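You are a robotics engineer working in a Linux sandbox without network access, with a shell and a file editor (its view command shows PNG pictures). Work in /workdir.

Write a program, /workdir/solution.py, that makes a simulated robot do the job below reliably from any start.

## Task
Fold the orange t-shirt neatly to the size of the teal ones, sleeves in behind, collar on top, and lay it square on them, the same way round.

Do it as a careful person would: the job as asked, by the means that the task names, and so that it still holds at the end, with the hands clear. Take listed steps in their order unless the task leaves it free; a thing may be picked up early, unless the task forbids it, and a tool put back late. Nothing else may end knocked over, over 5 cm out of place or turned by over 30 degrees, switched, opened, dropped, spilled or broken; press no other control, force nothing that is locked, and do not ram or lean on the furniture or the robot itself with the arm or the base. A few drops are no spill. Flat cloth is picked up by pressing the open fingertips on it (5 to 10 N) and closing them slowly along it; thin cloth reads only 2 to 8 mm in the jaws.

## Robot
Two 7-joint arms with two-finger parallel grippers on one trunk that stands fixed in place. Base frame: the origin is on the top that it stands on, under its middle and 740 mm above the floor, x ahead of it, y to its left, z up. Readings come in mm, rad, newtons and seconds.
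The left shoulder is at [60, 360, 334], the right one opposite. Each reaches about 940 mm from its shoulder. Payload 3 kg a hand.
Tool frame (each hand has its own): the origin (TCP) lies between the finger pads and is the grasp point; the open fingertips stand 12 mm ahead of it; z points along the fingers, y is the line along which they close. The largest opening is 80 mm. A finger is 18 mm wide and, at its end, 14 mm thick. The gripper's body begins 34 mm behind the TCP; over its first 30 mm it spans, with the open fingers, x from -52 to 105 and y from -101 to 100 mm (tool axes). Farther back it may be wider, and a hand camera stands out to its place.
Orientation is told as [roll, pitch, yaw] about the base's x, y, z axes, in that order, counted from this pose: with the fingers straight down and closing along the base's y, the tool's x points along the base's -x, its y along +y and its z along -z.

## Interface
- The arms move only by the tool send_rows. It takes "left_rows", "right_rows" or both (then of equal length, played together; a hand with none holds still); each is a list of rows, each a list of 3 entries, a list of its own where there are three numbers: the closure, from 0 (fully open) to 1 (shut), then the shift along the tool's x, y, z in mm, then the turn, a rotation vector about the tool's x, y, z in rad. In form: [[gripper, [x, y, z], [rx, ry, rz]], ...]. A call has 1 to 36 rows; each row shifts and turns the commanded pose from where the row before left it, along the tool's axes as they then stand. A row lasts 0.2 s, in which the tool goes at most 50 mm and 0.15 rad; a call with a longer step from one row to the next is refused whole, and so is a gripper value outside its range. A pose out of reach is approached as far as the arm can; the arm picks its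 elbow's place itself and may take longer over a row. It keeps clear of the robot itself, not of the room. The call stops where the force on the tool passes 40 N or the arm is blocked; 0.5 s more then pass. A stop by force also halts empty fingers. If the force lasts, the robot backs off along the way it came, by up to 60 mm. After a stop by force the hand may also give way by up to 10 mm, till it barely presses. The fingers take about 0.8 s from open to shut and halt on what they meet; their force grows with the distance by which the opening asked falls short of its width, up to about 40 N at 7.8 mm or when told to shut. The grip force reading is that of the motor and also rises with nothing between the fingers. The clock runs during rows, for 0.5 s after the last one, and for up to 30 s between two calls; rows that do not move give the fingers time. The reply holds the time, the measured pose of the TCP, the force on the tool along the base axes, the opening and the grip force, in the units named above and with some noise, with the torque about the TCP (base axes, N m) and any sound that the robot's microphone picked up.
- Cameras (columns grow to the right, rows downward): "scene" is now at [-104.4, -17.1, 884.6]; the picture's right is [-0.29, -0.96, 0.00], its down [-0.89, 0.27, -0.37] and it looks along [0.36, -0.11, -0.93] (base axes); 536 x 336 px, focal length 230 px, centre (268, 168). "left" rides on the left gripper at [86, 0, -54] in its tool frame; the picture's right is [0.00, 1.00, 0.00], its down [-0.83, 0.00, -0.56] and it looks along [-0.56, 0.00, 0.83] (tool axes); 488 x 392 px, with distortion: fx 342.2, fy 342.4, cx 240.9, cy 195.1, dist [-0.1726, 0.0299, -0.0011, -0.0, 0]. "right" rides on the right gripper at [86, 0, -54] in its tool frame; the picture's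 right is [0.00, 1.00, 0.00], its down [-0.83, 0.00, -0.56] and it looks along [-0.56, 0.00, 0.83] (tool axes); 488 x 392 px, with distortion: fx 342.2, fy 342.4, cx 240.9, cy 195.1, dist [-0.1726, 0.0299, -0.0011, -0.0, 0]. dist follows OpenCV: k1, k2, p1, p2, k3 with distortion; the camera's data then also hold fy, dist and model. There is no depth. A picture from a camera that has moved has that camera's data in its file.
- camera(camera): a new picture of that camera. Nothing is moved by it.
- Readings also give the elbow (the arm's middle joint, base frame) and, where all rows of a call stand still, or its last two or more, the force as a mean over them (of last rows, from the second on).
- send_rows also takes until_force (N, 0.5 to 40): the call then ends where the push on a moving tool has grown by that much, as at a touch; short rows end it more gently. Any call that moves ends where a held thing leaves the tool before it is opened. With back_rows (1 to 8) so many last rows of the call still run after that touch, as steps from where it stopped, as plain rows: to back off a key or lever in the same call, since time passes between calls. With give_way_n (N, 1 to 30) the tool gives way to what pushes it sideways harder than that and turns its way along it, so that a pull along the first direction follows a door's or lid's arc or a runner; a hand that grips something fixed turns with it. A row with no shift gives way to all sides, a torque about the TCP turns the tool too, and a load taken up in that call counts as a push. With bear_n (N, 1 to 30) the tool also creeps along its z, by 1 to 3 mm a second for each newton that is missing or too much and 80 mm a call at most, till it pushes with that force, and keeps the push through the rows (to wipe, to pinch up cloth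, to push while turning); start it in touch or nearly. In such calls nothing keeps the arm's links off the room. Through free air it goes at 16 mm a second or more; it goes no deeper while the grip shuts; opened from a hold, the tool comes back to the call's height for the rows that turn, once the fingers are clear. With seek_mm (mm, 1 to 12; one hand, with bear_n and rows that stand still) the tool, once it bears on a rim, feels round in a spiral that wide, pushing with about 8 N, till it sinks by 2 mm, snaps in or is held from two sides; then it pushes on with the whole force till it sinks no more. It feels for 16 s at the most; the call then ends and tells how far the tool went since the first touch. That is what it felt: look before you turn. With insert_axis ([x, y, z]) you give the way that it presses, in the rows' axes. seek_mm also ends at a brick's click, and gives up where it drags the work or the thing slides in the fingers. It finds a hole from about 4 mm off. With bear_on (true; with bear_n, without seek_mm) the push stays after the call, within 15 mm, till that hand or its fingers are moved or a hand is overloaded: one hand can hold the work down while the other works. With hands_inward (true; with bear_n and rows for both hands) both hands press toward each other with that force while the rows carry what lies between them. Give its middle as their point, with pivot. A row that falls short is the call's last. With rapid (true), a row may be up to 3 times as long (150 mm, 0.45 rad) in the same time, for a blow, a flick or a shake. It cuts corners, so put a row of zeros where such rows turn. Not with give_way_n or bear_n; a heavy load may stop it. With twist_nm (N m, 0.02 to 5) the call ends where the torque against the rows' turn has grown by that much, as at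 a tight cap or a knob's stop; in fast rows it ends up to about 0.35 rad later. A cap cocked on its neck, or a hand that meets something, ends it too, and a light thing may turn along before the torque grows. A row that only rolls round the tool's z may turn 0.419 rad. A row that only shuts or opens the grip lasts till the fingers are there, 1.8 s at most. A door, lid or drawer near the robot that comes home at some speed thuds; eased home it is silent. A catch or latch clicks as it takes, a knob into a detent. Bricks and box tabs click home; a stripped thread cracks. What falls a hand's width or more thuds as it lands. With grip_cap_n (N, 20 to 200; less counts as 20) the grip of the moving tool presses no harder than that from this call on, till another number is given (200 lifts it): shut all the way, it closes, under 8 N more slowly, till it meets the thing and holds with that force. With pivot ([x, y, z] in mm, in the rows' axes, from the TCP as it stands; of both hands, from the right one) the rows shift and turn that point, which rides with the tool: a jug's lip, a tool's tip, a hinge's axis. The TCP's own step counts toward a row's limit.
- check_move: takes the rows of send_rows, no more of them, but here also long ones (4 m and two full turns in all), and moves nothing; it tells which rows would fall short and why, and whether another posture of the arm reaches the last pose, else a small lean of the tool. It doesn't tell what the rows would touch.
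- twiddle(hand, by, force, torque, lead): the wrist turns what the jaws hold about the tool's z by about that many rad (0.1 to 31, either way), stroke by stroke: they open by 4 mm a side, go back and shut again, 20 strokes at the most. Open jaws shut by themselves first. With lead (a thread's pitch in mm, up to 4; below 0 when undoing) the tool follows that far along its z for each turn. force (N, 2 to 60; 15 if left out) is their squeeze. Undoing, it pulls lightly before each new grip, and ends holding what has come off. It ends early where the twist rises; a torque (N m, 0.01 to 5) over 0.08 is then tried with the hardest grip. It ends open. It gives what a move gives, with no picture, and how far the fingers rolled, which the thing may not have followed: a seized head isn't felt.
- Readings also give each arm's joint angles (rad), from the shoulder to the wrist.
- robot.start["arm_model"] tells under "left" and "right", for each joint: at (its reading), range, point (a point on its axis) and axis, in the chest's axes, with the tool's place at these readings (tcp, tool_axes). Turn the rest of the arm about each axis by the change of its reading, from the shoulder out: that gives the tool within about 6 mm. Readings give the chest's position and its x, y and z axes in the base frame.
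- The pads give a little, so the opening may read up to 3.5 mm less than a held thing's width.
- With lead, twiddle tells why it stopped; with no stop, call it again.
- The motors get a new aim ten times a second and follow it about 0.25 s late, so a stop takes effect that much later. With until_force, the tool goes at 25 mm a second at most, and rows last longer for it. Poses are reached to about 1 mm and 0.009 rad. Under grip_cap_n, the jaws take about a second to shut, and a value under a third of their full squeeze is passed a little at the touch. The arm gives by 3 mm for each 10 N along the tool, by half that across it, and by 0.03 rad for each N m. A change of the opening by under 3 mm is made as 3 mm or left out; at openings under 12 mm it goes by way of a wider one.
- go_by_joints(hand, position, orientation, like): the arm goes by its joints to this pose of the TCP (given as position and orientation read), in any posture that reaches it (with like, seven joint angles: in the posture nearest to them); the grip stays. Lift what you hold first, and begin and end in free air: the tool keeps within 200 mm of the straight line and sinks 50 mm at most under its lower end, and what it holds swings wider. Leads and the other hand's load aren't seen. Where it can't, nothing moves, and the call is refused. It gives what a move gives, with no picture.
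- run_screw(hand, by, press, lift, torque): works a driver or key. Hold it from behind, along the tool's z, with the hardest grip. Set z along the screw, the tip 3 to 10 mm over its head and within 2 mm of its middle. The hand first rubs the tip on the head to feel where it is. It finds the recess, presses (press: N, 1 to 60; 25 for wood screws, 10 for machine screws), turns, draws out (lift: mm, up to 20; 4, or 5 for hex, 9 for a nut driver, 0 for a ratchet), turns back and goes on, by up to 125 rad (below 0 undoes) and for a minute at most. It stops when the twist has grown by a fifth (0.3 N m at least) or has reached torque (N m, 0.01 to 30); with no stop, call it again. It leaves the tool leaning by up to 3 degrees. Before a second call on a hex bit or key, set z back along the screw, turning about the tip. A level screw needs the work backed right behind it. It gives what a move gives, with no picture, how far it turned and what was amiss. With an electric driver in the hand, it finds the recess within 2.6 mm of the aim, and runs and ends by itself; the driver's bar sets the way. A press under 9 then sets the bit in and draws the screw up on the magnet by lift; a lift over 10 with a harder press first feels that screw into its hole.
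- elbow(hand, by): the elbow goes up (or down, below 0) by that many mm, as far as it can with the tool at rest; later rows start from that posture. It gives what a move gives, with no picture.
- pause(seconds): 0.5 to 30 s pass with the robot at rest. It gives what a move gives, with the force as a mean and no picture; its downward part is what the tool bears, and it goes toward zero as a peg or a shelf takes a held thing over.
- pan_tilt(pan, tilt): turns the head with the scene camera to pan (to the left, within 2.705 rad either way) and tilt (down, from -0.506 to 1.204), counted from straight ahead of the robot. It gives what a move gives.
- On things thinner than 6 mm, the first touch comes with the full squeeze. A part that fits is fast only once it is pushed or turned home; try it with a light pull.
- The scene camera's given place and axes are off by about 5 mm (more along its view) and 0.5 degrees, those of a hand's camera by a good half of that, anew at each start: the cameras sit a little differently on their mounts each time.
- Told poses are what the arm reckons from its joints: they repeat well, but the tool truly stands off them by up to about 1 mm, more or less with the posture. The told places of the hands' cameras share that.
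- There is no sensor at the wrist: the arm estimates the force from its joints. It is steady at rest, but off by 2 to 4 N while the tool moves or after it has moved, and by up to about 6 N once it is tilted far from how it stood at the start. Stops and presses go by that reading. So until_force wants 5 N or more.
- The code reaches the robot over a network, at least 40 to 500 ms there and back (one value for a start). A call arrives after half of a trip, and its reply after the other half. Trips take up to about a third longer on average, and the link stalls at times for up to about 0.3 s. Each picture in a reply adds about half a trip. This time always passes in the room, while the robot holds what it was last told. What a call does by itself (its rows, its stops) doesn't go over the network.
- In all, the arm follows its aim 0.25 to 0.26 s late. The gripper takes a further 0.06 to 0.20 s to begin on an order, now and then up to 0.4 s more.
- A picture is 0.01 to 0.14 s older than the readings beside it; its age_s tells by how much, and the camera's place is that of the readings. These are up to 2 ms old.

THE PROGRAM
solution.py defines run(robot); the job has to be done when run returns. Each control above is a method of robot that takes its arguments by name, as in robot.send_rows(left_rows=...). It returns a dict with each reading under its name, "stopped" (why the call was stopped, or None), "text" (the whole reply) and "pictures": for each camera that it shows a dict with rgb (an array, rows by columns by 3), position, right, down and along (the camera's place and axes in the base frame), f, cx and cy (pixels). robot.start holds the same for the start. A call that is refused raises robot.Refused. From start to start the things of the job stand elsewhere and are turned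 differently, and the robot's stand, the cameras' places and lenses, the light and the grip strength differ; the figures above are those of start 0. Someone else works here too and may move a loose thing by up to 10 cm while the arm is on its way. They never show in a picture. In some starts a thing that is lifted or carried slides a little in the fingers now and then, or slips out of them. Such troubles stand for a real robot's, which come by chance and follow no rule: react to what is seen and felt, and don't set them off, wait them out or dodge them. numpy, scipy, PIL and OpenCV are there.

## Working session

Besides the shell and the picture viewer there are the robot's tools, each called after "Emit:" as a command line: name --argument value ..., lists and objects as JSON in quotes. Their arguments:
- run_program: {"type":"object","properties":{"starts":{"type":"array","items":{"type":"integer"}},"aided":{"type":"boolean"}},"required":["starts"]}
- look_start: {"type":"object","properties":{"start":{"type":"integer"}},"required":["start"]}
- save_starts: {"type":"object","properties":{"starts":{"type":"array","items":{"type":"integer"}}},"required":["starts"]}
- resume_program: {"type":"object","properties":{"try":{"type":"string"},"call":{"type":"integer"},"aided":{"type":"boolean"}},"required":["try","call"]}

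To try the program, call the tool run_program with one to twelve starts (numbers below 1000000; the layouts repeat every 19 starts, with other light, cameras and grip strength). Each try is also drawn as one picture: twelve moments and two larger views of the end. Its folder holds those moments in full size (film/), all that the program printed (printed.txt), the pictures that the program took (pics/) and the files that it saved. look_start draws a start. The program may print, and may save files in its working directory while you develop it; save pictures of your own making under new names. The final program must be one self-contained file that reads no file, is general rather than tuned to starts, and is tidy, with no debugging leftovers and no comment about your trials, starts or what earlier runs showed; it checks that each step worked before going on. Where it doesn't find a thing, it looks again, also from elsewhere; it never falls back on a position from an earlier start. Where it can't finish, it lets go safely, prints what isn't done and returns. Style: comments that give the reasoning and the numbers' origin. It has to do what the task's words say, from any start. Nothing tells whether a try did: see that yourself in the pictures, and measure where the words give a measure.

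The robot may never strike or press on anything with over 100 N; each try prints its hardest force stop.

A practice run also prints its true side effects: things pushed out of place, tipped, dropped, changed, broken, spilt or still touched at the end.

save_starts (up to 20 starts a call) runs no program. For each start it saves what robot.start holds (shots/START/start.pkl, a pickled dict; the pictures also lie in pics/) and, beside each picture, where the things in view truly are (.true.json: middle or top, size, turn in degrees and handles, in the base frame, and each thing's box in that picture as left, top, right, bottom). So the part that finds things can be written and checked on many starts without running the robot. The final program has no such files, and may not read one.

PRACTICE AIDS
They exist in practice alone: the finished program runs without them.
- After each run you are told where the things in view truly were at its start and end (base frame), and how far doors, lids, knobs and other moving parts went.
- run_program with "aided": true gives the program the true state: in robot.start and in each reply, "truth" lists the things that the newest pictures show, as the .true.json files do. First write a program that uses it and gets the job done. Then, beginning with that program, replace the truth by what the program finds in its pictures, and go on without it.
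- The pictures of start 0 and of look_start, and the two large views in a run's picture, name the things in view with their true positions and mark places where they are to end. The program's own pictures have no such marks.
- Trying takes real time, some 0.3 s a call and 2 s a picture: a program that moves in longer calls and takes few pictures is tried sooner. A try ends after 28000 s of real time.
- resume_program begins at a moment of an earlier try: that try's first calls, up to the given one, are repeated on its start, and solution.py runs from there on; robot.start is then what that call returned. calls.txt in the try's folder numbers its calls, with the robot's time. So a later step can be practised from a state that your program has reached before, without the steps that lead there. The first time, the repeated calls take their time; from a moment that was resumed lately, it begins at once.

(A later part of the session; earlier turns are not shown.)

```bash
cd /workdir/src; cat e_fold.py t1.py t3.py z_dev.py mk.sh
```

```text
# ----------------------------------------------------------------- folding

class Folding:
    """The shirt lies on its front, collar far: sleeves in, then collar over hem."""

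    def __init__(self, arms, table):
        self.arms, self.table = arms, table
        self.neck = None

    def run(self):
        for side in (-1, 1):
            again(self.arms, self.fold_sleeve, side)
        self.fold_over(again(self.arms, self.take_shoulders))

    def measure(self):
        view, cloth = self.table.look("right")
        self.neck, self.turn, misfit = collar(cloth, self.table.lane)
        log('collar', self.neck, self.turn, misfit, view.kite(cloth))
        if misfit > 6:
            raise Trouble("the collar does not lie flat")
        return cloth

    def upper_part(self, cloth, first, last):
        """The outline between two distances from the collar: as it lies, and down and across."""
        offset = cloth.outline - self.neck
        down, across = -offset @ way(self.turn), offset @ left_of(way(self.turn))
        part = (down > first) & (down < last)
        return cloth.outline[part], down[part], across[part]

    def fold_sleeve(self, side):
        """The far arm, which has room to lean, turns a sleeve over the back like a page."""
        arms, hand, cloth = self.arms, "left" if side < 0 else "right", self.measure()
        outline, down, across = self.upper_part(cloth, 95, 135)
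        inward = -side * left_of(way(self.turn))
        if (side * across).max() < 150:
            raise Trouble("a sleeve lies under the shirt")
        place = outline[np.argmax(side * across)] + 20 * inward
        radius = (side * across).max() - 20 - 80
        log('sleeve', side, (side * across).max(), place)
        arms.park(other(hand))
        arms.hover(hand, place, inward, 0.0)
        self.table.check_unmoved(hand, cloth, place)
        arms.pinch({hand: place}, 44)
        axes, arc = arms.aim[hand][1], []
        for part in np.linspace(0, 1, 7)[1:]:
            angle, r = part * (np.pi - np.arcsin(38 / (radius - 12))), radius - 12 * part
            arc.append(((*(place + (radius - r * np.cos(angle)) * inward), 3 + r * np.sin(angle)),
                        lean(inward, 0.6 * part) @ axes))
        arms.carry({hand: arc}, 35)
        end = arms.aim[hand][0]
        arms.move({hand: [(None, None, 36.0), (end + [*(25 * inward), 25],), (end + [*(35 * inward), 90], axes)]})

    def take_shoulders(self):
        """Straddle the shoulder line just inside each crease, deep enough to catch the flap."""
        arms, table = self.arms, self.table
        cloth = self.measure()
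        _, _, across = self.upper_part(cloth, 35, 90)
        creases = {hand: np.median(side * across[side * across > 0]) for hand, side in SIDE.items()}
        log('creases', creases)
        ahead = way(self.turn)
        places = {hand: self.neck - 25 * ahead + side * (creases[hand] - 14) * left_of(ahead)
                  for hand, side in SIDE.items()}
        half = norm(places["left"] - places["right"]) / 2
        self.roll = float(np.clip((82 - half) / 70, 0, 0.3))
        axes = {hand: lean(vec(0, side), self.roll) @ tool_axes(yaw=side * CAMERA_OUT) for hand, side in SIDE.items()}
        for hand in ("right", "left"):
            arms.jump(hand, (*(places[hand] + [0, SIDE[hand] * 70]), 170), axes[hand])
        table.check_unmoved("left", cloth, places["left"])
        arms.move({hand: [((*places[hand], 90), axes[hand])] for hand in SIDE})
        arms.pinch(places, 58)
        return half

    def fold_over(self, half):
        """Hang the strip, so that its flaps fall shut; lay the hem down near, and the collar on it."""
        arms, table = self.arms, self.table
        middle = table.clear_of_pile(185)
        hem = max(min(table.edge - 205, max(table.edge - 240, 265)), 135)
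        x = arms.aim["left"][0][0]

        def path(points):
            return side_by_side(arms, [(hem + x, half, z, tilt) for x, z, tilt in points], middle, self.roll)

        arms.carry(side_by_side(arms, [(x - 5, half, 60), ((x + hem) / 2 + 20, half, 250)], self.neck[1], self.roll))
        arms.carry(path([(50, 450, 0), (0, 445, 0), (0, 440, 0)]))
        out = min(290, table.edge + (150 if table.free_edge else 0) - hem)
        arms.carry(path([(10, 410, 0), (70, 350, 0), (200, 240, 0), (out, 450 - out, 0)]), 30)
        arms.carry(path([(230, 185, 0), (150, 170, -0.1), (80, 130, -0.3), (30, 75, -0.5), (5, 32, -0.5)]), 30)
        arms.yielding({hand: [(None, None, 30.0)] for hand in SIDE})
        arms.yielding({hand: [(arms.aim[hand][0] + [-20, 0, 0], None, 30.0)] for hand in SIDE})
        arms.move({hand: [(arms.aim[hand][0] + [0, side * 25, 90], lean(vec(0, side), self.roll) @ tool_axes(yaw=side * CAMERA_OUT))]
                   for hand, side in SIDE.items()}, slack=60)


def run(robot):
    a=Arms(Spy(robot)); t=Table(a); s=Spreading(a,t); f=Folding(a,t)
    try:
        t.survey(); log('edge',t.edge,t.free_edge,t.lane,t.pile.middle)
        s.take_cuffs(); log('== cuffs')
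        s.lay_by_cuffs(); log('== hem')
        s.lay_by_hem(again(a,s.take_hem)); log('== flat')
        f.run(); log('== packet')
        _,c=t.look('right',height=10); b=Box(c,-AHEAD); log('box',b.middle,b.length,b.width,b.fill,heading(b.side))
    except Trouble as e:
        log('TROUBLE',e); a.picture('scene')
def run(robot):
    j=Job(Spy(robot)); a=j.arms; h='left'
    try:
        a.jump('right',(600,100,230),tool_axes(pitch=-.45,yaw=2.55))
        n=vec(0,1); op=56.; p=vec(335,143-op/2)
        R=lean(n,.1)@lean(AHEAD,.25)@tool_axes()
        a.jump(h,(*p,120),R)
        a.move({h:[((*p,50),None,op),((*p,20),)]})
        a.move({h:[((*p,4),None,None,3),(None,)]})
        q=p-n*(op/2-6)
        a.move({h:[((*q,3),None,12.,5),(None,None,0.),(None,)]})
        C=vec(302,484); d=way(np.radians(68))
        def P(x,y,z,yaw,t=.2):
            tip=vec(x,y,z); return (tip,lean(way(yaw+np.pi/2),t)@lean(way(yaw),.25)@tool_axes(yaw=yaw))
        def S(s,z,t=.2): return P(*(C+s*d),z,-.38,t)
        a.carry({h:[P(335,130,60,0),P(320,200,180,0),P(300,300,265,-.2),S(-90,265),(None,None,None,3)]},25); a.picture('scene'); a.picture('right')
        a.carry({h:[S(-85,225),S(-55,200),S(0,150)]},20); a.picture('right')
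        a.carry({h:[S(45,105),S(68,70),S(75,56)]},20); a.picture('right')
        a.move({h:[S(95,58)+(50.,4),S(110,75),S(110,160)]},25,slack=30)
        a.jump(h,(420,480,400),tool_axes(pitch=.7)); a.picture(h)
    except Trouble as e:
        log('TROUBLE',e); a.picture('scene')

# ---- development only
import time as _t
def log(*a):
    with open('log.txt','a') as f: print(*a,file=f)
class Spy:
    def __init__(s,r): s._r=r; s.start=r.start; s.Refused=r.Refused; s.t0=_t.time()
    def __getattr__(s,n):
        f=getattr(s._r,n)
        def g(**k):
            try: L=f(**k)
            except s._r.Refused as e: log('REFUSED',n,k.get('hand'),np.round(k.get('position',0)),str(e)[:160]); raise
            if n=='camera':
                for t in L.get('truth') or []:
                    if 'orange' in t['name']: log('pic',k['camera'],[[int(x) for x in p] for p in t['own_corners']],t['neck'],t['lies_open'],t['top_z']); break
                else: log('pic',k['camera'])
            elif n=='check_move':
                if 'every row is in reach' not in L['text']: log('CANT',L['text'][:250].replace('\n',' '))
            else:
                hs=[h for h in SIDE if h+'_rows' in k or k.get('hand')==h]
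                def one(h):
                    q=L[h+'_joint angles']; R=tool_axes(*L[h+'_orientation'])
                    return '%s %s F%.0f g%.1f u%.0f q%s'%(h[0],np.round(vec(*L[h+'_position'])+12*R[:,2]).astype(int),L[h+'_ft_force'][2],L[h+'_finger_gap'],-10+316*np.sin(q[1])*np.cos(q[0]),np.round(q,1))
                log('jump' if n=='go_by_joints' else n[:4],'t=%.1f r=%.0f'%(L['time'],_t.time()-s.t0),*map(one,hs),(L['stopped'] or '')[:90],*[l[:230] for l in L['text'].split('\n') if 'short' in l])
            return L
        return g
cd /workdir/src; cat [a-y]_*.py > core.py; cat core.py z_dev.py $1 > ../solution.py; python -m py_compile ../solution.py
```

```bash
cd /workdir; ls runs | tail -30; cat dev/w1.py dev/u.py dev/v3.py dev/raw.py dev/lg.sh; for s in 0 1; do echo == $s; cat runs/049_start$s/log.txt | cut -c1-200; done
```

```text
042_start5
042_start6
042_start7
042_start8
042_start9
043_start10
043_start11
043_start12
043_start13
043_start14
043_start15
043_start16
043_start17
043_start18
044_start0
044_start1
044_start10
044_start14
044_start16
044_start6
045_start13
046_start13
047_start13
048_start13
049_start0
049_start1
049_start13
049_start14
049_start18
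049_start6
import sys,glob; sys.path.insert(0,'../src')
import u
from core import *
ims=[]
for name in sys.argv[1].split(','):
    r,s,n=name.split('/')
    c=u.loadpic(glob.glob(f'/workdir/runs/{r}_start{s}/pics/{n}*.png')[0])
    v=View(c); cl=Patch(v.orange&(PLACES[...,0]<520)); st=stitching(v,cl)
    y1=cl.points[:,1].max()+30; box=(190,480,y1-330,y1); res=.8
    im=u.top(c,*box,res,3)[:362,:412].copy(); px=lambda p:(int((box[3]-p[1])/res),int((box[1]-p[0])/res))
    for q,t in zip(cl.outline,st):
        cv2.circle(im,px(q),1,(0,255,0) if t>.06 else (255,255,0) if t>.045 else (0,0,255),-1)
    for i in cl.corners(.6): cv2.circle(im,px(cl.outline[i]),5,(255,0,255),1)
    cv2.putText(im,name,(3,14),0,.5,(0,0,255),1)
    ims.append(im)
u.save('/tmp/m0.png',u.tile(ims,4))
import numpy as np, cv2, pickle, json
def project(cam,P):
    P=np.asarray(P,float); d=P-np.array(cam['position'])
    x=d@np.array(cam['right']); y=d@np.array(cam['down']); z=d@np.array(cam['along'])
    zz=np.maximum(z,1e-3); x=x/zz; y=y/zz
    r2=x*x+y*y
    if 'dist' in cam:
        k1,k2,p1,p2,k3=cam['dist']; k=1+k1*r2+k2*r2*r2+k3*r2**3
        x,y=x*k+2*p1*x*y+p2*(r2+2*x*x), y*k+p1*(r2+2*y*y)+2*p2*x*y
    u=cam['cx']+cam['f']*x; v=cam['cy']+cam.get('fy',cam['f'])*y
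    bad=(z<1)|(r2>(1.3 if 'dist' in cam else 9))
    return np.stack([np.where(bad,-1e4,u),np.where(bad,-1e4,v)],-1)
def top(cam,x0,x1,y0,y1,res=2.0,z=0):
    xs=np.arange(x1,x0,-res); ys=np.arange(y1,y0,-res)
    X,Y=np.meshgrid(xs,ys,indexing='ij')
    uv=project(cam,np.stack([X,Y,np.full_like(X,z)],-1)).astype(np.float32)
    return cv2.remap(cam['rgb'],uv[...,0],uv[...,1],cv2.INTER_CUBIC)
def grid(im,x0,x1,y0,y1,res,step=100):
    im=im.copy()
    for x in range(int(np.ceil(x0/step))*step,int(x1),step):
        r=int((x1-x)/res); 
        for y in range(int(np.ceil(y0/step))*step,int(y1),step):
            c=int((y1-y)/res); cv2.drawMarker(im,(c,r),(0,0,255) if (x==0 or y==0) else (255,255,255),cv2.MARKER_CROSS,4,1)
    return im
def loadpic(path):
    cam=json.load(open(path.replace('.png','.json')))
    cam['rgb']=cv2.imread(path)[...,::-1].copy()
    return cam
def save(p,im): cv2.imwrite(p,np.ascontiguousarray(im[...,::-1]))
def tile(ims,n):
    ims=list(ims)
    while len(ims)%n: ims.append(ims[0]*0)
    return np.vstack([np.hstack(ims[j:j+n]) for j in range(0,len(ims),n)])
import sys,glob,os
from u import *
# v3.py RUN first n [res] [box]: per start a row of the high hand looks that show orange
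first=int(sys.argv[2]); n=int(sys.argv[3]); res=float(sys.argv[4]) if len(sys.argv)>4 else 2.2
box=[float(v) for v in sys.argv[5].split(',')] if len(sys.argv)>5 else (50,520,-340,280)
ims=[]
for run in sys.argv[1].split(','):
 for d in sorted(glob.glob(f'/workdir/runs/{run}*'),key=lambda d:int(d.split('start')[-1])):
  row=[]
  for p in sorted(glob.glob(f'{d}/pics/*.png')):
    if '/000' in p or 'scene' in p: continue
    c=loadpic(p)
    if c['position'][2]<330 or c['along'][2]>-.9: continue
    im=grid(top(c,*box,res,5),*box,res); cv2.putText(im,d.split('/')[-1].replace('_start','/')+':'+p.split('/')[-1][:5],(3,14),0,.45,(0,0,255),1); row.append(im)
  z=row[0]*0 if row else None
  row=row[first:][:n]
  if z is not None: ims+=row+[z]*(n-len(row))
save('/tmp/m0.png',tile(ims,n if n>2 else 3 if n==1 else 4))
import sys,glob
from u import *
# raw.py RUN first [cols]
ps=sorted(glob.glob(f'/workdir/runs/{sys.argv[1]}*/pics/*.png'))
ps=[p for p in ps if '/000' not in p][int(sys.argv[2]):]
n=int(sys.argv[3]) if len(sys.argv)>3 else 2
w=1608//n
ims=[cv2.resize(loadpic(p)['rgb'],(w,w*2//3),interpolation=cv2.INTER_CUBIC) for p in ps]
save('/tmp/m0.png',tile(ims,n))
for d in /workdir/runs/$1*; do echo "== $d"; grep -v '^jump' $d/log.txt | sed 's/q\[[^]]*\]//g; s/  */ /g' | cut -c1-${2:-170} | tail -${3:-1000}; done
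== 0
pan_ t=1.3 r=1 
jump t=3.5 r=3 r [ 439 -480  320] F-0 g79.9 u-144 q[-0.3 -0.5 -0.   2.5 -0.   1.1 -0.8] 
jump t=5.8 r=5 l [400 460 400] F1 g79.9 u-77 q[-0.2 -0.2 -0.   2.1 -0.   1.9  0. ] 
pic left [[279, -39, 3], [229, -75, 2], [191, -12, 1], [291, -177, 2]] [191.0, -110.0, 2.0] 0.22 65.0
jump t=8.4 r=9 l [398 263 400] F2 g79.9 u-84 q[ 0.3 -0.2 -0.1  2.1  0.1  1.9  0.2] 
pic left [[279, -39, 3], [229, -75, 2], [191, -12, 1], [291, -177, 2]] [191.0, -110.0, 2.0] 0.22 65.0
jump t=11.2 r=14 l [440 480 320] F0 g79.9 u-143 q[-0.3 -0.5 -0.   2.5 -0.   1.1 -0.8] 
jump t=14.0 r=17 r [395 -93 440] F-0 g79.9 u-28 q[ 0.7 -0.1 -0.2  1.8  0.3  1.9  0.5] 
pic right [[279, -39, 3], [229, -75, 2], [191, -12, 1], [291, -177, 2]] [191.0, -110.0, 2.0] 0.22 65.0
pic scene [[279, -39, 3], [229, -75, 2], [191, -12, 1], [291, -177, 2]] [191.0, -110.0, 2.0] 0.22 65.0
edge 496.0 True -92.48176047934948 [292.43517345 262.83275382]
jump t=16.9 r=23 r [375   0 440] F-0 g79.9 u3 q[0.4 0.  0.3 1.7 0.4 1.9 0.7] 
pic right [[279, -39, 3], [229, -75, 2], [191, -12, 1], [291, -177, 2]] [191.0, -110.0, 2.0] 0.22 65.0
jump t=19.3 r=27 r [342 -78 380] F-1 g79.9 u-46 q[ 0.9 -0.2 -0.3  2.1  0.3  1.7  0.6] 
pic right [[279, -39, 3], [229, -75, 2], [191, -12, 1], [291, -177, 2]] [191.0, -110.0, 2.0] 0.22 65.0
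jump t=22.7 r=32 r [ 293 -167  130] F0 g79.9 u-82 q[ 0.6 -0.3  0.2  2.9 -0.4  0.6 -0.8] 
pic right [[279, -39, 3], [229, -75, 2], [191, -12, 1], [291, -177, 2]] [191.0, -110.0, 2.0] 0.22 65.0
send t=24.9 r=52 r [ 294 -167   18] F-0 g32.1 u54 q[ 0.5  0.2  0.2  2.8 -1.   0.4 -0.3] 
send t=26.5 r=86 r [ 293 -166    5] F11 g31.9 u69 q[ 0.5  0.3  0.2  2.8 -1.1  0.4 -0.2] 
send t=32.3 r=220 r [ 294 -166    5] F7 g3.8 u69 q[ 0.5  0.3  0.2  2.8 -1.1  0.4 -0.2] 
send t=40.5 r=406 r [ 339 -343   87] F-0 g3.8 u-47 q[ 0.3 -0.1 -0.3  2.9 -0.   0.6 -1.5] 
send t=41.4 r=432 r [ 340 -369   59] F0 g3.8 u-6 q[ 0.3  0.  -0.4  2.9  0.   0.5 -1.6] 
jump t=44.5 r=489 l [426 -30 440] F2 g79.9 u59 q[0.4 0.2 0.2 1.4 0.3 1.9 0.7] 
pic left [[318, -94, 2], [402, 4, 1], [263, 68, 1], [340, -373, 61]] [287.0, -176.0, 2.0] 0.41 71.0
jump t=47.9 r=554 l [439 480 320] F0 g79.9 u-144 q[-0.3 -0.5 -0.   2.5 -0.   1.1 -0.8] 
send t=55.9 r=707 r [ 338 -318  115] F-0 g3.8 u-86 q[ 0.2 -0.2 -0.1  3.   0.   0.6 -0.8] 
send t=57.0 r=730 r [ 339 -370   59] F1 g3.8 u-7 q[ 0.1  0.  -0.1  2.9  0.   0.5 -0.9] 
jump t=60.0 r=790 l [426 -31 440] F-0 g79.9 u59 q[0.4 0.2 0.3 1.5 0.3 1.9 0.7] 
pic left [[315, -97, 9], [367, -15, 2], [287, 93, 1], [338, -371, 62]] [360.0, -134.0, 13.0] 0.43 72.0
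jump t=64.8 r=880 l [287  87 130] F1 g79.9 u-46 q[ 0.8 -0.2  0.   2.9  0.   0.4 -1.7] 
pic left [[315, -97, 9], [367, -15, 2], [287, 93, 1], [338, -371, 62]] [360.0, -134.0, 13.0] 0.43 72.0
send t=67.0 r=923 l [287  87  15] F1 g35.9 u49 q[ 0.8  0.3  0.   2.8 -0.   0.  -1.7] 
send t=68.6 r=959 l [287  86   4] F10 g35.6 u58 q[ 0.8  0.3  0.   2.8 -0.1 -0.  -1.7] 
send t=74.5 r=1063 l [288  85   4] F9 g3.8 u58 q[ 0.9  0.3  0.   2.8 -0.1  0.  -1.7] 
== cuffs
send t=79.9 r=1169 l [556 123 400] F-1 g3.5 u-18 q[ 0.9 -0.  -0.4  1.9 -0.   1.3 -1.1] r [ 556 -308  400] F-1 g3.8 u-69 q[ 0.2 -0.2 -0.1  2.1 -0.   1.3 -1.4] 
send t=85.1 r=1273 l [193   8  50] F1 g3.5 u5 q[ 1.3  0.2 -0.1  2.8  0.1  0.2 -0.4] r [ 193 -192   49] F-0 g3.8 u18 q[ 0.5  0.1  0.1  2.9  0.5  0.8 -1.4] 
send t=86.5 r=1304 l [192   8  50] F0 g43.5 u5 q[ 1.3  0.2 -0.1  2.8  0.1  0.2 -0.4] r [ 193 -192   49] F-0 g43.7 u18 q[ 0.5  0.1  0.1  2.9  0.5  0.8 -1.4] 
send t=87.9 r=1326 l [203  28 139] F0 g43.5 u-28 q[ 1.3 -0.2 -0.1  2.8 -0.   0.5 -0.4] r [ 203 -212  139] F-2 g43.7 u-87 q[ 0.5 -0.3  0.1  2.9  0.4  1.1 -1.3] 
== hem
jump t=91.4 r=1341 l [440 480 320] F-0 g43.5 u-143 q[-0.3 -0.5 -0.   2.5 -0.   1.1 -0.8] 
jump t=94.8 r=1349 r [426 -93 440] F-2 g43.7 u-6 q[0.4 0.  0.1 1.7 0.3 1.9 0.5] 
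pic right [[513, -218, -35], [510, 95, -14], [182, 48, 11], [194, -201, 31]] [252.0, -83.0, 2.0] 0.67 53.0
jump t=98.1 r=1355 r [ 486 -211  130] F0 g43.7 u11 q[ 0.3  0.1  0.1  2.6 -0.   0.5 -0.4] 
jump t=100.8 r=1359 l [494  73 130] F-0 g43.5 u50 q[ 0.6  0.2  0.   2.3 -0.   0.6 -0.4] 
pic left [[513, -218, -35], [510, 95, -14], [182, 48, 11], [194, -201, 31]] [252.0, -83.0, 2.0] 0.67 53.0
send t=102.9 r=1367 l [494  74  16] F-0 g36.2 u120 q[ 0.6  0.5  0.   2.3 -0.   0.3 -0.4] r [ 486 -211   15] F-1 g35.6 u108 q[ 0.3  0.4  0.   2.5 -0.   0.2 -0.4] 
send t=104.5 r=1394 l [494  73   3] F6 g36.2 u129 q[ 0.6  0.5  0.   2.3 -0.   0.3 -0.4] r [ 486 -211    3] F4 g35.9 u119 q[ 0.3  0.4  0.   2.5 -0.   0.2 -0.4] 
send t=105.8 r=1419 l [495  72   3] F4 g1.9 u128 q[ 0.6  0.5  0.   2.3 -0.   0.3 -0.4] r [ 487 -210    3] F4 g1.9 u119 q[ 0.3  0.4  0.   2.5 -0.   0.2 -0.4] 
send t=111.5 r=1526 l [556  54 500] F-0 g1.9 u16 q[ 0.4  0.1  0.2  1.5 -0.   1.6 -1. ] r [ 556 -239  500] F-1 g1.9 u-58 q[ 0.1 -0.2  0.2  1.8  0.   1.5 -1.3] 
send t=119.4 r=1682 l [195  28  55] F3 g1.9 u23 q[ 0.7  0.1  0.4  2.8 -0.3  0.2 -0.2] r [ 196 -212   55] F-1 g1.9 u15 q[ 0.3  0.1  0.3  2.9  0.5  0.8 -1.4] 
send t=121.0 r=1708 l [195  28  55] F2 g35.9 u23 q[ 0.7  0.1  0.4  2.8 -0.3  0.2 -0.2] r [ 196 -212   55] F-1 g35.9 u16 q[ 0.3  0.1  0.3  2.9  0.5  0.9 -1.4] 
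send t=122.3 r=1734 l [205  48 144] F0 g35.9 u-73 q[ 0.8 -0.3  0.4  2.9  0.2  0.5 -0.6] r [ 205 -233  145] F-3 g35.9 u-100 q[ 0.2 -0.3  0.2  2.9  0.4  1.2 -1.4] 
== flat
jump t=125.2 r=1747 l [440 480 320] F-1 g35.9 u-144 q[-0.3 -0.5 -0.   2.5 -0.   1.1 -0.8] 
jump t=128.7 r=1751 r [426 -93 440] F-3 g35.9 u-5 q[0.2 0.  0.3 1.7 0.3 1.9 0.5] 
pic right [[205, -222, 38], [202, 41, 35], [319, 131, 4], [321, -277, 22]] [400.0, -112.0, 2.0] 0.6 56.0
collar [ 412.77977798 -112.48176048] -0.029991004856877595 3.752299014117198 None
sleeve -1 208.17358206594753 [ 311.85821109 -297.71235461]
jump t=131.9 r=1756 r [ 440 -480  320] F1 g35.9 u-143 q[-0.3 -0.5 -0.   2.5 -0.   1.1 -0.8] 
jump t=135.8 r=1761 l [ 311 -298  130] F1 g35.9 u64 q[ 1.2  0.7  0.   1.6 -0.   0.9  1.2] 
pic left [[205, -222, 38], [202, 41, 35], [319, 131, 4], [321, -277, 22]] [400.0, -112.0, 2.0] 0.6 56.0
send t=138.1 r=1778 l [ 312 -298   15] F0 g44.6 u82 q[ 1.2  0.9  0.   1.5 -0.   0.7  1.2] 
send t=139.7 r=1812 l [ 312 -298    5] F7 g44.6 u83 q[ 1.2  0.9  0.   1.5 -0.   0.7  1.2] 
send t=141.7 r=1857 l [ 313 -299    5] F7 g4.1 u84 q[ 1.2  0.9  0.   1.5 -0.   0.7  1.2] 
send t=144.9 r=1899 l [ 318 -101   42] F-1 g4.1 u205 q[ 0.1  0.8  0.8  2.5  0.2 -0.3  0.4] 
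send t=147.5 r=1915 l [319 -66 131] F-0 g35.9 u30 q[ 0.8  0.2  0.2  2.4 -0.1  0.6  1.1] 
jump t=150.9 r=1919 l [440 480 321] F1 g35.9 u-144 q[-0.3 -0.5 -0.   2.5 -0.   1.1 -0.8] 
jump t=153.7 r=1921 r [426 -92 440] F-2 g35.9 u-5 q[0.2 0.  0.2 1.7 0.3 1.9 0.5] 
pic right [[205, -160, 21], [205, 34, 36], [321, 123, 3], [308, -82, 15]] [401.0, -123.0, 2.0] 0.47 65.0
collar [ 414.31333333 -122.48176048] -0.029991004856877595 3.5395954683234563 None
sleeve 1 246.52009151055057 [309.61616983 107.28115705]
jump t=157.0 r=1926 r [309 107 130] F0 g35.9 u27 q[1.1 0.2 0.  2.3 0.  0.6 1.1] 
pic right [[205, -160, 21], [205, 34, 36], [321, 123, 3], [308, -82, 15]] [401.0, -123.0, 2.0] 0.47 65.0
send t=159.2 r=1932 r [309 107  15] F-0 g44.0 u67 q[ 1.1  0.5  0.   2.3 -0.   0.4  1.1] 
send t=160.8 r=1941 r [310 108   3] F5 g44.0 u71 q[ 1.1  0.6  0.   2.2 -0.   0.3  1.1] 
send t=166.6 r=1978 r [310 108   3] F5 g4.3 u70 q[ 1.1  0.6  0.   2.2 -0.   0.3  1.1] 
send t=170.0 r=2004 r [ 302 -168   41] F-0 g4.1 u21 q[ 0.6  0.1 -0.1  2.9  2.   0.5 -1.3] 
send t=173.7 r=2021 r [ 300 -204  131] F-1 g36.2 u-200 q[-0.3 -0.7  1.1  3.   1.   0.7 -0. ] 
jump t=176.8 r=2024 r [426 -93 440] F-2 g36.2 u-6 q[0.2 0.  0.3 1.7 0.3 1.9 0.5] 
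pic right [[209, -149, 20], [227, 27, 26], [304, -173, 23], [308, -67, 15]] [404.0, -106.0, 2.0] 0.32 64.0
collar [ 416.89460316 -108.48176048] -0.029991004856877595 5.88784471191587 None
creases {'left': np.float64(63.03634222714752), 'right': np.float64(84.07880381661593)}
jump t=181.2 r=2029 r [ 390 -248  170] F-0 g36.2 u-106 q[ 0.5 -0.4 -0.3  2.9  0.4  0.5 -1.7] 
jump t=184.1 r=2032 l [393  11 170] F-1 g35.9 u-10 q[ 0.8  0.   0.   2.6  0.5  0.4 -1.2] 
pic left [[209, -149, 20], [227, 27, 26], [304, -173, 23], [308, -67, 15]] [404.0, -106.0, 2.0] 0.32 64.0
send t=186.3 r=2036 l [394 -58  90] F1 g35.9 u59 q[ 0.8  0.3  0.1  2.4  0.7  0.2 -1.3] r [ 389 -178   90] F-1 g36.2 u-4 q[ 0.9  0.  -0.3  2.8  1.   0.3 -2. ] 
send t=187.4 r=2040 l [393 -59  18] F-0 g58.1 u114 q[ 0.7  0.5  0.2  2.3  0.8  0.1 -1.4] r [ 390 -178   17] F-1 g58.1 u60 q[ 0.8  0.3 -0.2  2.6  1.5  0.3 -2.5] 
send t=189.0 r=2052 l [394 -59   7] F8 g58.3 u124 q[ 0.7  0.6  0.3  2.3  0.8  0.1 -1.4] r [ 390 -178    5] F8 g58.3 u70 q[ 0.8  0.4 -0.2  2.6  1.6  0.3 -2.5] 
send t=191.1 r=2070 l [395 -59   7] F10 g4.1 u124 q[ 0.7  0.6  0.3  2.3  0.8  0.1 -1.4] r [ 389 -178    5] F8 g3.8 u69 q[ 0.8  0.4 -0.2  2.6  1.6  0.3 -2.5] 
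send t=193.6 r=2095 l [349 -49 250] F-1 g4.1 u-40 q[ 0.8 -0.1  0.1  2.5  0.4  0.6 -0.9] r [ 349 -168  249] F-2 g3.8 u-161 q[ 0.6 -0.6 -0.1  2.9  0.3  0.7 -1.3] 
send t=196.8 r=2122 l [265  44 440] F0 g4.1 u-163 q[ 0.8 -0.8  0.1  2.5  0.3  1.2 -0.8] r [265 -75 440] F-0 g3.8 u-188 q[ 0.7 -0.8  0.1  2.5  0.3  1.2 -0.9] 
send t=201.0 r=2161 l [555  43 161] F-1 g4.1 u62 q[ 0.6  0.3 -0.1  2.2  0.5  0.6 -1.5] r [555 -75 160] F0 g3.8 u56 q[ 0.6  0.3 -0.1  2.2  0.5  0.6 -1.5] 
send t=207.1 r=2220 l [271  43  32] F-0 g4.1 u173 q[-0.4  0.7  1.1  2.8 -2.4  0.8  1.2] r [270 -75  33] F-0 g3.8 u35 q[ 0.9  0.2  0.1  2.7  1.7  0.2 -2.2] 
send t=208.4 r=2231 l [271  43  33] F-0 g30.0 u173 q[-0.4  0.7  1.1  2.8 -2.4  0.8  1.2] r [270 -75  33] F-0 g30.0 u36 q[ 0.9  0.2  0.1  2.7  1.7  0.2 -2.2] 
send t=209.5 r=2239 l [250  43  34] F-1 g30.0 u174 q[-0.4  0.7  1.2  2.8 -2.3  0.8  1.2] r [250 -75  33] F-0 g30.0 u32 q[ 0.9  0.2  0.2  2.7  1.8  0.2 -2.3] 
send t=212.3 r=2253 l [250  68 124] F1 g30.0 u14 q[ 0.7  0.1 -0.   2.6 -2.4 -0.4  1.6] r [ 250 -100  123] F-2 g30.0 u-56 q[ 0.9 -0.2  0.2  3.   1.1  0.2 -1.5] 
== packet
jump t=216.6 r=2258 l [440 480 320] F-0 g30.0 u-143 q[-0.3 -0.5 -0.   2.5 -0.   1.1 -0.8] 
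jump t=220.3 r=2263 r [426 -93 440] F-2 g30.0 u-6 q[ 0.5  0.  -0.   1.7  0.3  1.9  0.5] 
pic right [[243, -60, 11], [230, 34, 8], [369, -37, 4], [337, 23, 27]] [233.0, 2.0, 14.0] 0.24 51.0
box [334.97745872 -19.83562968] 210.91624152491698 180.68532944401875 0.9179870374202446 1.5082631987113233
== 1
pan_ t=1.4 r=1 
jump t=4.2 r=4 r [ 440 -480  320] F-2 g79.9 u-144 q[-0.3 -0.5 -0.   2.5 -0.   1.1 -0.8] 
jump t=6.2 r=6 l [401 459 399] F1 g79.9 u-77 q[-0.3 -0.2 -0.   2.1  0.   1.9  0. ] 
pic left [[281, 49, 3], [220, 40, 2], [216, 114, 1], [228, -79, 2]] [171.0, 27.0, 2.0] 0.22 65.0
jump t=8.7 r=10 l [440 480 320] F3 g79.9 u-143 q[-0.3 -0.5 -0.   2.5 -0.   1.1 -0.8] 
jump t=11.7 r=13 r [394   1 440] F-0 g79.9 u18 q[0.3 0.1 0.4 1.6 0.3 1.9 0.7] 
pic right [[281, 49, 3], [220, 40, 2], [216, 114, 1], [228, -79, 2]] [171.0, 27.0, 2.0] 0.22 65.0
pic scene [[281, 49, 3], [220, 40, 2], [216, 114, 1], [228, -79, 2]] [171.0, 27.0, 2.0] 0.22 65.0
edge 494.0 True 0.0 [294.62219302 473.05607052]
pic right [[281, 49, 3], [220, 40, 2], [216, 114, 1], [228, -79, 2]] [171.0, 27.0, 2.0] 0.22 65.0
jump t=14.3 r=20 r [333  42 380] F-0 g79.9 u2 q[0.4 0.  0.4 1.9 0.4 1.7 0.7] 
pic right [[281, 49, 3], [220, 40, 2], [216, 114, 1], [228, -79, 2]] [171.0, 27.0, 2.0] 0.22 65.0
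jump t=17.4 r=25 r [237 -65 130] F-1 g79.9 u-45 q[ 1.  -0.2  0.   2.9  0.   0.4 -0.4] 
pic right [[281, 49, 3], [220, 40, 2], [216, 114, 1], [228, -79, 2]] [171.0, 27.0, 2.0] 0.22 65.0
send t=19.5 r=55 r [237 -65  15] F0 g31.8 u36 q[ 1.   0.3  0.   2.8 -0.   0.  -0.4] 
send t=21.0 r=98 r [238 -65   6] F14 g31.8 u45 q[ 1.   0.3  0.   2.8 -0.  -0.  -0.4] 
send t=26.8 r=207 r [237 -64   6] F13 g3.7 u44 q[ 1.   0.3  0.   2.8 -0.  -0.  -0.4] 
send t=34.7 r=376 r [ 339 -274   87] F-0 g2.2 u-36 q[ 0.7 -0.1 -0.5  2.9 -0.1  0.5 -1.2] 
send t=35.6 r=394 r [ 340 -300   60] F1 g2.2 u-7 q[ 0.7  0.  -0.5  2.9  0.   0.5 -1.4] 
jump t=38.5 r=454 l [423  39 440] F4 g79.9 u19 q[0.2 0.1 0.4 1.6 0.3 1.9 0.6] 
pic left [[318, -29, 1], [382, 62, 1], [252, 124, 1], [341, -304, 65]] [290.0, -101.0, 2.0] 0.41 71.0
jump t=41.8 r=521 l [440 481 320] F0 g79.9 u-144 q[-0.3 -0.5 -0.   2.5 -0.   1.1 -0.8] 
send t=49.7 r=667 r [ 338 -248  115] F0 g2.2 u-65 q[ 0.6 -0.2 -0.2  2.9 -0.   0.6 -0.5] 
send t=50.9 r=693 r [ 339 -301   60] F-0 g2.2 u-8 q[ 0.5  0.  -0.3  2.9 -0.   0.5 -0.7] 
jump t=53.7 r=743 l [424  40 440] F1 g79.9 u21 q[0.2 0.1 0.4 1.6 0.3 1.9 0.6] 
pic left [[333, -7, 13], [381, 27, 2], [254, 150, 1], [338, -303, 66]] [333.0, -79.0, 19.0] 0.45 73.0
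jump t=57.1 r=810 l [256 147 130] F2 g79.9 u-54 q[ 1.  -0.3 -0.4  2.9  0.6  0.8  0.7] 
pic left [[333, -7, 13], [381, 27, 2], [254, 150, 1], [338, -303, 66]] [333.0, -79.0, 19.0] 0.45 73.0
send t=59.2 r=851 l [256 147  20] F1 g35.5 u26 q[ 1.1  0.3 -0.4  2.8  1.2  0.7  0.2] 
send t=60.7 r=880 l [256 147   7] F7 g35.5 u35 q[ 1.1  0.3 -0.4  2.8  1.3  0.7  0.1] 
send t=66.5 r=990 l [256 147   7] F4 g4.4 u35 q[ 1.1  0.3 -0.4  2.8  1.2  0.7  0.1] 
== cuffs
send t=73.5 r=1126 l [555 215 400] F-0 g3.0 u-43 q[ 0.9 -0.2 -0.6  2.  -0.1  1.3 -1.2] r [ 555 -215  401] F-1 g2.2 u-48 q[ 0.6 -0.1 -0.3  2.  -0.   1.3 -1.2] 
send t=81.1 r=1271 l [135 100  50] F2 g3.0 u38 q[ 0.1  0.2  1.   2.9  0.7  0.6 -1.2] r [ 134 -101   50] F-0 g2.2 u2 q[ 1.1  0.1 -0.1  2.9  0.9  0.7 -1.3] 
send t=82.4 r=1299 l [135 100  50] F2 g43.7 u38 q[ 0.1  0.2  1.   2.9  0.7  0.6 -1.2] r [ 134 -100   50] F0 g44.0 u2 q[ 1.1  0.1 -0.1  2.9  0.9  0.7 -1.3] 
send t=83.8 r=1322 l [145 120 140] F1 g43.7 u-149 q[ 0.1 -0.5  0.9  2.9  0.9  1.2 -1.3] r [ 144 -120  140] F-0 g44.0 u-60 q[ 1.  -0.3 -0.1  3.   0.5  0.9 -1. ] 
== hem
jump t=86.2 r=1337 l [440 480 320] F1 g43.7 u-142 q[-0.3 -0.5 -0.   2.5  0.   1.1 -0.8] 
jump t=89.5 r=1342 r [424   0 440] F-1 g44.0 u41 q[0.4 0.2 0.2 1.5 0.3 1.9 0.7] 
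pic right [[482, -123, 4], [411, 187, 12], [134, 89, 31], [136, -108, 45]] [242.0, 8.0, 2.0] 0.63 53.0
jump t=92.6 r=1348 r [ 464 -103  130] F-0 g44.0 u26 q[ 0.6  0.1  0.   2.5  0.   0.5 -0.3] 
jump t=95.1 r=1353 l [403 170 130] F4 g43.7 u-31 q[ 0.5 -0.1  0.1  2.8  0.   0.5  0.1] 
pic left [[482, -123, 4], [411, 187, 12], [134, 89, 31], [136, -108, 45]] [242.0, 8.0, 2.0] 0.63 53.0
send t=97.1 r=1361 l [403 170  16] F1 g35.5 u79 q[ 0.5  0.3  0.   2.7 -0.   0.1  0.1] r [ 463 -103   16] F0 g35.9 u105 q[ 0.6  0.4  0.   2.4 -0.   0.3 -0.3] 
send t=98.6 r=1385 l [403 170   3] F7 g35.5 u92 q[ 0.5  0.4  0.   2.7 -0.   0.1  0.1] r [ 464 -103    3] F5 g35.9 u115 q[ 0.6  0.5  0.   2.4 -0.   0.2 -0.3] 
send t=100.6 r=1423 l [403 169   2] F7 g3.3 u91 q[ 0.5  0.4 -0.   2.7 -0.   0.1  0.1] r [ 464 -102    3] F4 g2.2 u115 q[ 0.6  0.5  0.   2.4 -0.   0.2 -0.3] 
send t=106.8 r=1547 l [554 143 500] F2 g3.3 u-28 q[ 0.1 -0.1  0.3  1.7  0.   1.5 -1.2] r [ 554 -144  501] F-1 g2.2 u-28 q[ 0.3 -0.1  0.1  1.7  0.   1.5 -1.2] 
send t=114.3 r=1709 l [124 120  55] F4 g3.0 u20 q[ 0.6  0.1  0.4  2.9  0.8  0.8 -1.3] r [ 124 -120   55] F0 g1.9 u14 q[ 0.8  0.1  0.2  2.9  0.8  0.8 -1.3] 
send t=115.7 r=1742 l [125 120  55] F4 g36.3 u20 q[ 0.6  0.1  0.4  2.9  0.8  0.8 -1.3] r [ 124 -120   55] F1 g35.9 u14 q[ 0.8  0.1  0.2  2.9  0.8  0.8 -1.3] 
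send t=117.2 r=1752 l [135 140 145] F1 g36.3 u-93 q[ 0.5 -0.3  0.3  2.9  0.7  1.2 -1.2] r [ 134 -141  145] F-1 g35.9 u-83 q[ 0.7 -0.3  0.2  2.9  0.6  1.1 -1.2] 
== flat
jump t=119.5 r=1755 l [440 480 320] F-0 g36.3 u-143 q[-0.3 -0.5 -0.   2.5 -0.   1.1 -0.8] 
jump t=123.0 r=1759 r [424   0 440] F-1 g35.9 u40 q[0.4 0.2 0.2 1.5 0.3 1.9 0.7] 
pic right [[128, -129, 20], [122, 145, 11], [345, 229, 6], [368, -203, 19]] [436.0, -2.0, 2.0] 0.85 44.0
collar [449.84615385   2.        ] 2.7755575615628914e-16 2.0271042089223936 None
sleeve -1 213.89111604399216 [ 354.15242659 -191.89111604]
jump t=126.4 r=1766 r [ 440 -480  320] F-0 g35.9 u-142 q[-0.3 -0.5 -0.   2.5 -0.   1.1 -0.8] 
jump t=129.9 r=1769 l [ 354 -192  130] F2 g36.3 u61 q[ 1.1  0.5  0.   1.9 -0.   0.7  1.1] 
pic left [[128, -129, 20], [122, 145, 11], [345, 229, 6], [368, -203, 19]] [436.0, -2.0, 2.0] 0.85 44.0
send t=132.1 r=1782 l [ 354 -192   15] F-0 g44.4 u91 q[ 1.1  0.7  0.   1.9 -0.   0.5  1.1] 
send t=133.7 r=1805 l [ 354 -192    3] F6 g44.0 u94 q[ 1.1  0.7  0.   1.9 -0.   0.5  1.1] 
send t=139.4 r=1892 l [ 355 -193    4] F4 g4.4 u93 q[ 1.1  0.7  0.   1.9 -0.   0.5  1.1] 
send t=142.6 r=1924 l [354  17  41] F0 g4.4 u215 q[-0.4  0.9  1.1  2.7  0.7 -0.4 -0.3] 
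send t=145.1 r=1940 l [354  51 131] F1 g36.3 u-8 q[ 0.2  0.   0.6  2.6 -0.   0.5  0.8] 
jump t=148.2 r=1945 l [440 480 320] F0 g36.3 u-144 q[-0.3 -0.5 -0.   2.5 -0.   1.1 -0.8] 
jump t=151.2 r=1949 r [424   0 441] F-1 g35.9 u40 q[0.4 0.2 0.3 1.5 0.3 1.9 0.7] 
pic right [[156, -102, 24], [131, 135, 11], [348, 220, 7], [364, 51, 20]] [441.0, -14.0, 2.0] 0.64 43.0
collar [455.33333333  -6.        ] 2.7755575615628914e-16 4.565424474515385 None
sleeve 1 241.93900129960244 [339.21536622 215.9390013 ]
jump t=154.1 r=1955 r [339 216 130] F-1 g35.9 u60 q[ 1.1  0.5  0.   1.9 -0.   0.8  1.1] 
pic right [[156, -102, 24], [131, 135, 11], [348, 220, 7], [364, 51, 20]] [441.0, -14.0, 2.0] 0.64 43.0
send t=156.2 r=1959 r [339 216  15] F-0 g44.0 u86 q[ 1.1  0.7  0.   1.8 -0.   0.6  1.1] 
send t=157.8 r=1966 r [339 216   3] F4 g44.0 u89 q[ 1.1  0.8  0.   1.8 -0.   0.6  1.1] 
send t=159.4 r=1976 r [340 216   3] F3 g3.3 u88 q[ 1.1  0.8  0.   1.8 -0.   0.6  1.1] 
send t=162.7 r=2000 r [339 -50  41] F-0 g3.0 u85 q[ 0.3  0.3  0.5  2.6  2.   0.3 -1.2] 
send t=165.2 r=2013 r [339 -86 131] F-2 g36.3 u-37 q[ 0.3 -0.1  0.5  2.8  0.1  0.5  0.7] 
jump t=168.1 r=2016 r [424   0 440] F-0 g36.3 u41 q[0.4 0.2 0.3 1.5 0.3 1.9 0.7] 
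pic right [[162, -99, 25], [180, 106, 17], [336, -66, 21], [363, 62, 17]] [443.0, 4.0, 2.0] 0.42 44.0
collar [456.76444444   6.        ] 0.0599281551212081 4.686984530620896 None
creases {'left': np.float64(79.86969251280992), 'right': np.float64(56.04692186581986)}
jump t=172.4 r=2021 r [ 434 -108  170] F-0 g36.3 u-26 q[ 0.8 -0.1 -0.2  2.6  0.5  0.5 -1.5] 
jump t=175.2 r=2024 l [427 140 170] F2 g36.3 u-38 q[ 0.8 -0.1 -0.3  2.7  0.5  0.5 -1.5] 
pic left [[162, -99, 25], [180, 106, 17], [336, -66, 21], [363, 62, 17]] [443.0, 4.0, 2.0] 0.42 44.0
send t=178.9 r=2029 l [428  70  90] F2 g36.3 u75 q[-0.2  0.3  0.8  2.6  0.3  0.2 -1.3] r [434 -38  90] F-1 g36.3 u41 q[ 0.9  0.3 -0.1  2.5  0.9  0.3 -1.7] 
send t=180.0 r=2032 l [428  70  18] F2 g58.5 u146 q[ 0.   0.5  0.6  2.6  0.2 -0.  -1.3] r [435 -37  18] F0 g58.1 u94 q[ 0.8  0.5  0.   2.4  1.2  0.2 -1.9] 
send t=181.5 r=2043 l [428  70   5] F6 g58.5 u156 q[ 0.   0.6  0.5  2.5  0.2 -0.  -1.3] r [434 -38   6] F9 g58.1 u100 q[ 0.8  0.5  0.   2.3  1.2  0.2 -2. ] 
send t=183.9 r=2064 l [428  70   4] F5 g4.1 u157 q[ 0.   0.6  0.5  2.5  0.2 -0.  -1.3] r [435 -38   6] F8 g3.7 u101 q[ 0.8  0.5  0.   2.3  1.2  0.2 -2. ] 
send t=186.4 r=2087 l [366  59 250] F-0 g4.1 u-174 q[-0.2 -0.6  0.9  2.6  0.9  0.9 -1.5] r [366 -48 250] F-1 g3.3 u-77 q[ 0.8 -0.3 -0.1  2.7  0.3  0.6 -1.1] 
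send t=189.0 r=2110 l [264  54 440] F0 g4.1 u-276 q[-0.  -1.   0.6  2.5  0.8  1.5 -1.2] r [264 -54 440] F-2 g3.3 u-156 q[ 0.8 -0.8  0.   2.5  0.2  1.2 -0.8] 
send t=193.2 r=2148 l [555  53 160] F0 g4.1 u113 q[-0.4  0.4  0.9  2.2 -0.1  0.5 -1. ] r [555 -53 160] F-1 g3.3 u56 q[ 0.7  0.3 -0.2  2.2  0.6  0.6 -1.5] 
send t=198.2 r=2192 l [270  53  33] F1 g4.1 u175 q[-0.5  0.7  1.   2.7 -2.   0.4  0.8] r [270 -54  32] F0 g3.3 u18 q[ 1.3  0.3 -0.1  2.6  2.3  0.1 -2.7] 
send t=199.6 r=2206 l [270  53  33] F1 g30.0 u175 q[-0.5  0.7  1.   2.7 -2.   0.4  0.8] r [270 -53  33] F0 g29.6 u18 q[ 1.3  0.3 -0.1  2.6  2.3  0.1 -2.7] 
send t=200.5 r=2213 l [250  53  33] F-0 g30.0 u177 q[-0.5  0.7  1.1  2.7 -2.1  0.4  0.8] r [250 -53  33] F-2 g29.6 u10 q[ 1.4  0.3 -0.2  2.6  2.4  0.1 -2.8] 
send t=203.0 r=2230 l [250  78 123] F0 g30.0 u14 q[ 0.5  0.1  0.1  2.6 -2.4 -0.3  1.6] r [250 -78 122] F-1 g29.6 u-46 q[ 0.9 -0.2  0.2  3.   1.1  0.2 -1.5] 
== packet
jump t=207.4 r=2237 l [440 480 320] F0 g30.0 u-144 q[-0.3 -0.5 -0.   2.5 -0.   1.1 -0.8] 
jump t=211.2 r=2241 r [425   0 440] F1 g29.6 u38 q[0.5 0.2 0.2 1.5 0.3 1.9 0.7] 
pic right [[250, -10, 10], [263, 128, 11], [333, -13, 11], [298, 53, 16]] [230.0, -27.0, 10.0] 0.27 51.0
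box [331.39889544  27.26014713] 220.82577866252348 210.04981320696461 0.8383850741207618 1.5594838833155351
```

```bash
cd /workdir; for s in 0 1; do echo == $s; cut -c1-110 runs/049_start$s/calls.txt | tail -55; done; ls runs/049_start1 runs/049_start1/pics; cd dev; python v3.py 049_start0,049_start1_ 0 9 2.2 >/dev/null; python v3.py 049_start0 4 4 1.3 80,520,-340,200
```

```text
== 0
42 95.1 s camera
43 98.1 s go_by_joints
44 98.4 s check_move
45 100.8 s go_by_joints
46 101.1 s check_move
47 101.4 s camera
48 102.9 s send_rows
49 104.5 s send_rows
50 105.8 s send_rows
51 111.5 s send_rows
52 119.4 s send_rows
53 121.0 s send_rows
54 122.3 s send_rows
55 125.2 s go_by_joints
56 128.7 s go_by_joints
57 128.9 s camera
58 131.9 s go_by_joints
59 135.8 s go_by_joints
60 136.1 s check_move
61 136.4 s camera
62 138.1 s send_rows
63 139.7 s send_rows
64 141.7 s send_rows
65 144.9 s send_rows
66 147.5 s send_rows
67 150.9 s go_by_joints
68 153.7 s go_by_joints
69 154.0 s camera
70 157.0 s go_by_joints
71 157.3 s check_move
72 157.6 s camera
73 159.2 s send_rows
74 160.8 s send_rows
75 166.6 s send_rows
76 170.0 s send_rows
77 173.7 s send_rows
78 176.8 s go_by_joints
79 177.1 s camera
80 181.2 s go_by_joints
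81 184.1 s go_by_joints
82 184.3 s camera
83 186.3 s send_rows
84 187.4 s send_rows
85 189.0 s send_rows
86 191.1 s send_rows
87 193.6 s send_rows
88 196.8 s send_rows
89 201.0 s send_rows
90 207.1 s send_rows
91 208.4 s send_rows
92 209.5 s send_rows
93 212.3 s send_rows
94 216.6 s go_by_joints
95 220.3 s go_by_joints
96 220.7 s camera
== 1
39 89.7 s camera
40 92.6 s go_by_joints
41 92.9 s check_move
42 95.1 s go_by_joints
43 95.3 s check_move
44 95.6 s camera
45 97.1 s send_rows
46 98.6 s send_rows
47 100.6 s send_rows
48 106.8 s send_rows
49 114.3 s send_rows
50 115.7 s send_rows
51 117.2 s send_rows
52 119.5 s go_by_joints
53 123.0 s go_by_joints
54 123.3 s camera
55 126.4 s go_by_joints
56 129.9 s go_by_joints
57 130.2 s check_move
58 130.4 s camera
59 132.1 s send_rows
60 133.7 s send_rows
61 139.4 s send_rows
62 142.6 s send_rows
63 145.1 s send_rows
64 148.2 s go_by_joints
65 151.2 s go_by_joints
66 151.4 s camera
67 154.1 s go_by_joints
68 154.3 s check_move
69 154.7 s camera
70 156.2 s send_rows
71 157.8 s send_rows
72 159.4 s send_rows
73 162.7 s send_rows
74 165.2 s send_rows
75 168.1 s go_by_joints
76 168.4 s camera
77 172.4 s go_by_joints
78 175.2 s go_by_joints
79 175.5 s camera
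80 178.9 s send_rows
81 180.0 s send_rows
82 181.5 s send_rows
83 183.9 s send_rows
84 186.4 s send_rows
85 189.0 s send_rows
86 193.2 s send_rows
87 198.2 s send_rows
88 199.6 s send_rows
89 200.5 s send_rows
90 203.0 s send_rows
91 207.4 s go_by_joints
92 211.2 s go_by_joints
93 211.5 s camera
runs/049_start1:
calls.txt
film
film.png
log.txt
pics
printed.txt
solution.py

runs/049_start1/pics:
000_left.json
000_left.png
000_right.json
000_right.png
000_scene.json
000_scene.png
005_left.json
005_left.png
009_right.json
009_right.png
010_scene.json
010_scene.png
011_right.json
011_right.png
013_right.json
013_right.png
017_right.json
017_right.png
026_left.json
026_left.png
033_left.json
033_left.png
037_left.json
037_left.png
051_right.json
051_right.png
057_left.json
057_left.png
071_right.json
071_right.png
076_left.json
076_left.png
086_right.json
086_right.png
089_right.json
089_right.png
098_right.json
098_right.png
102_left.json
102_left.png
119_right.json
119_right.png
```

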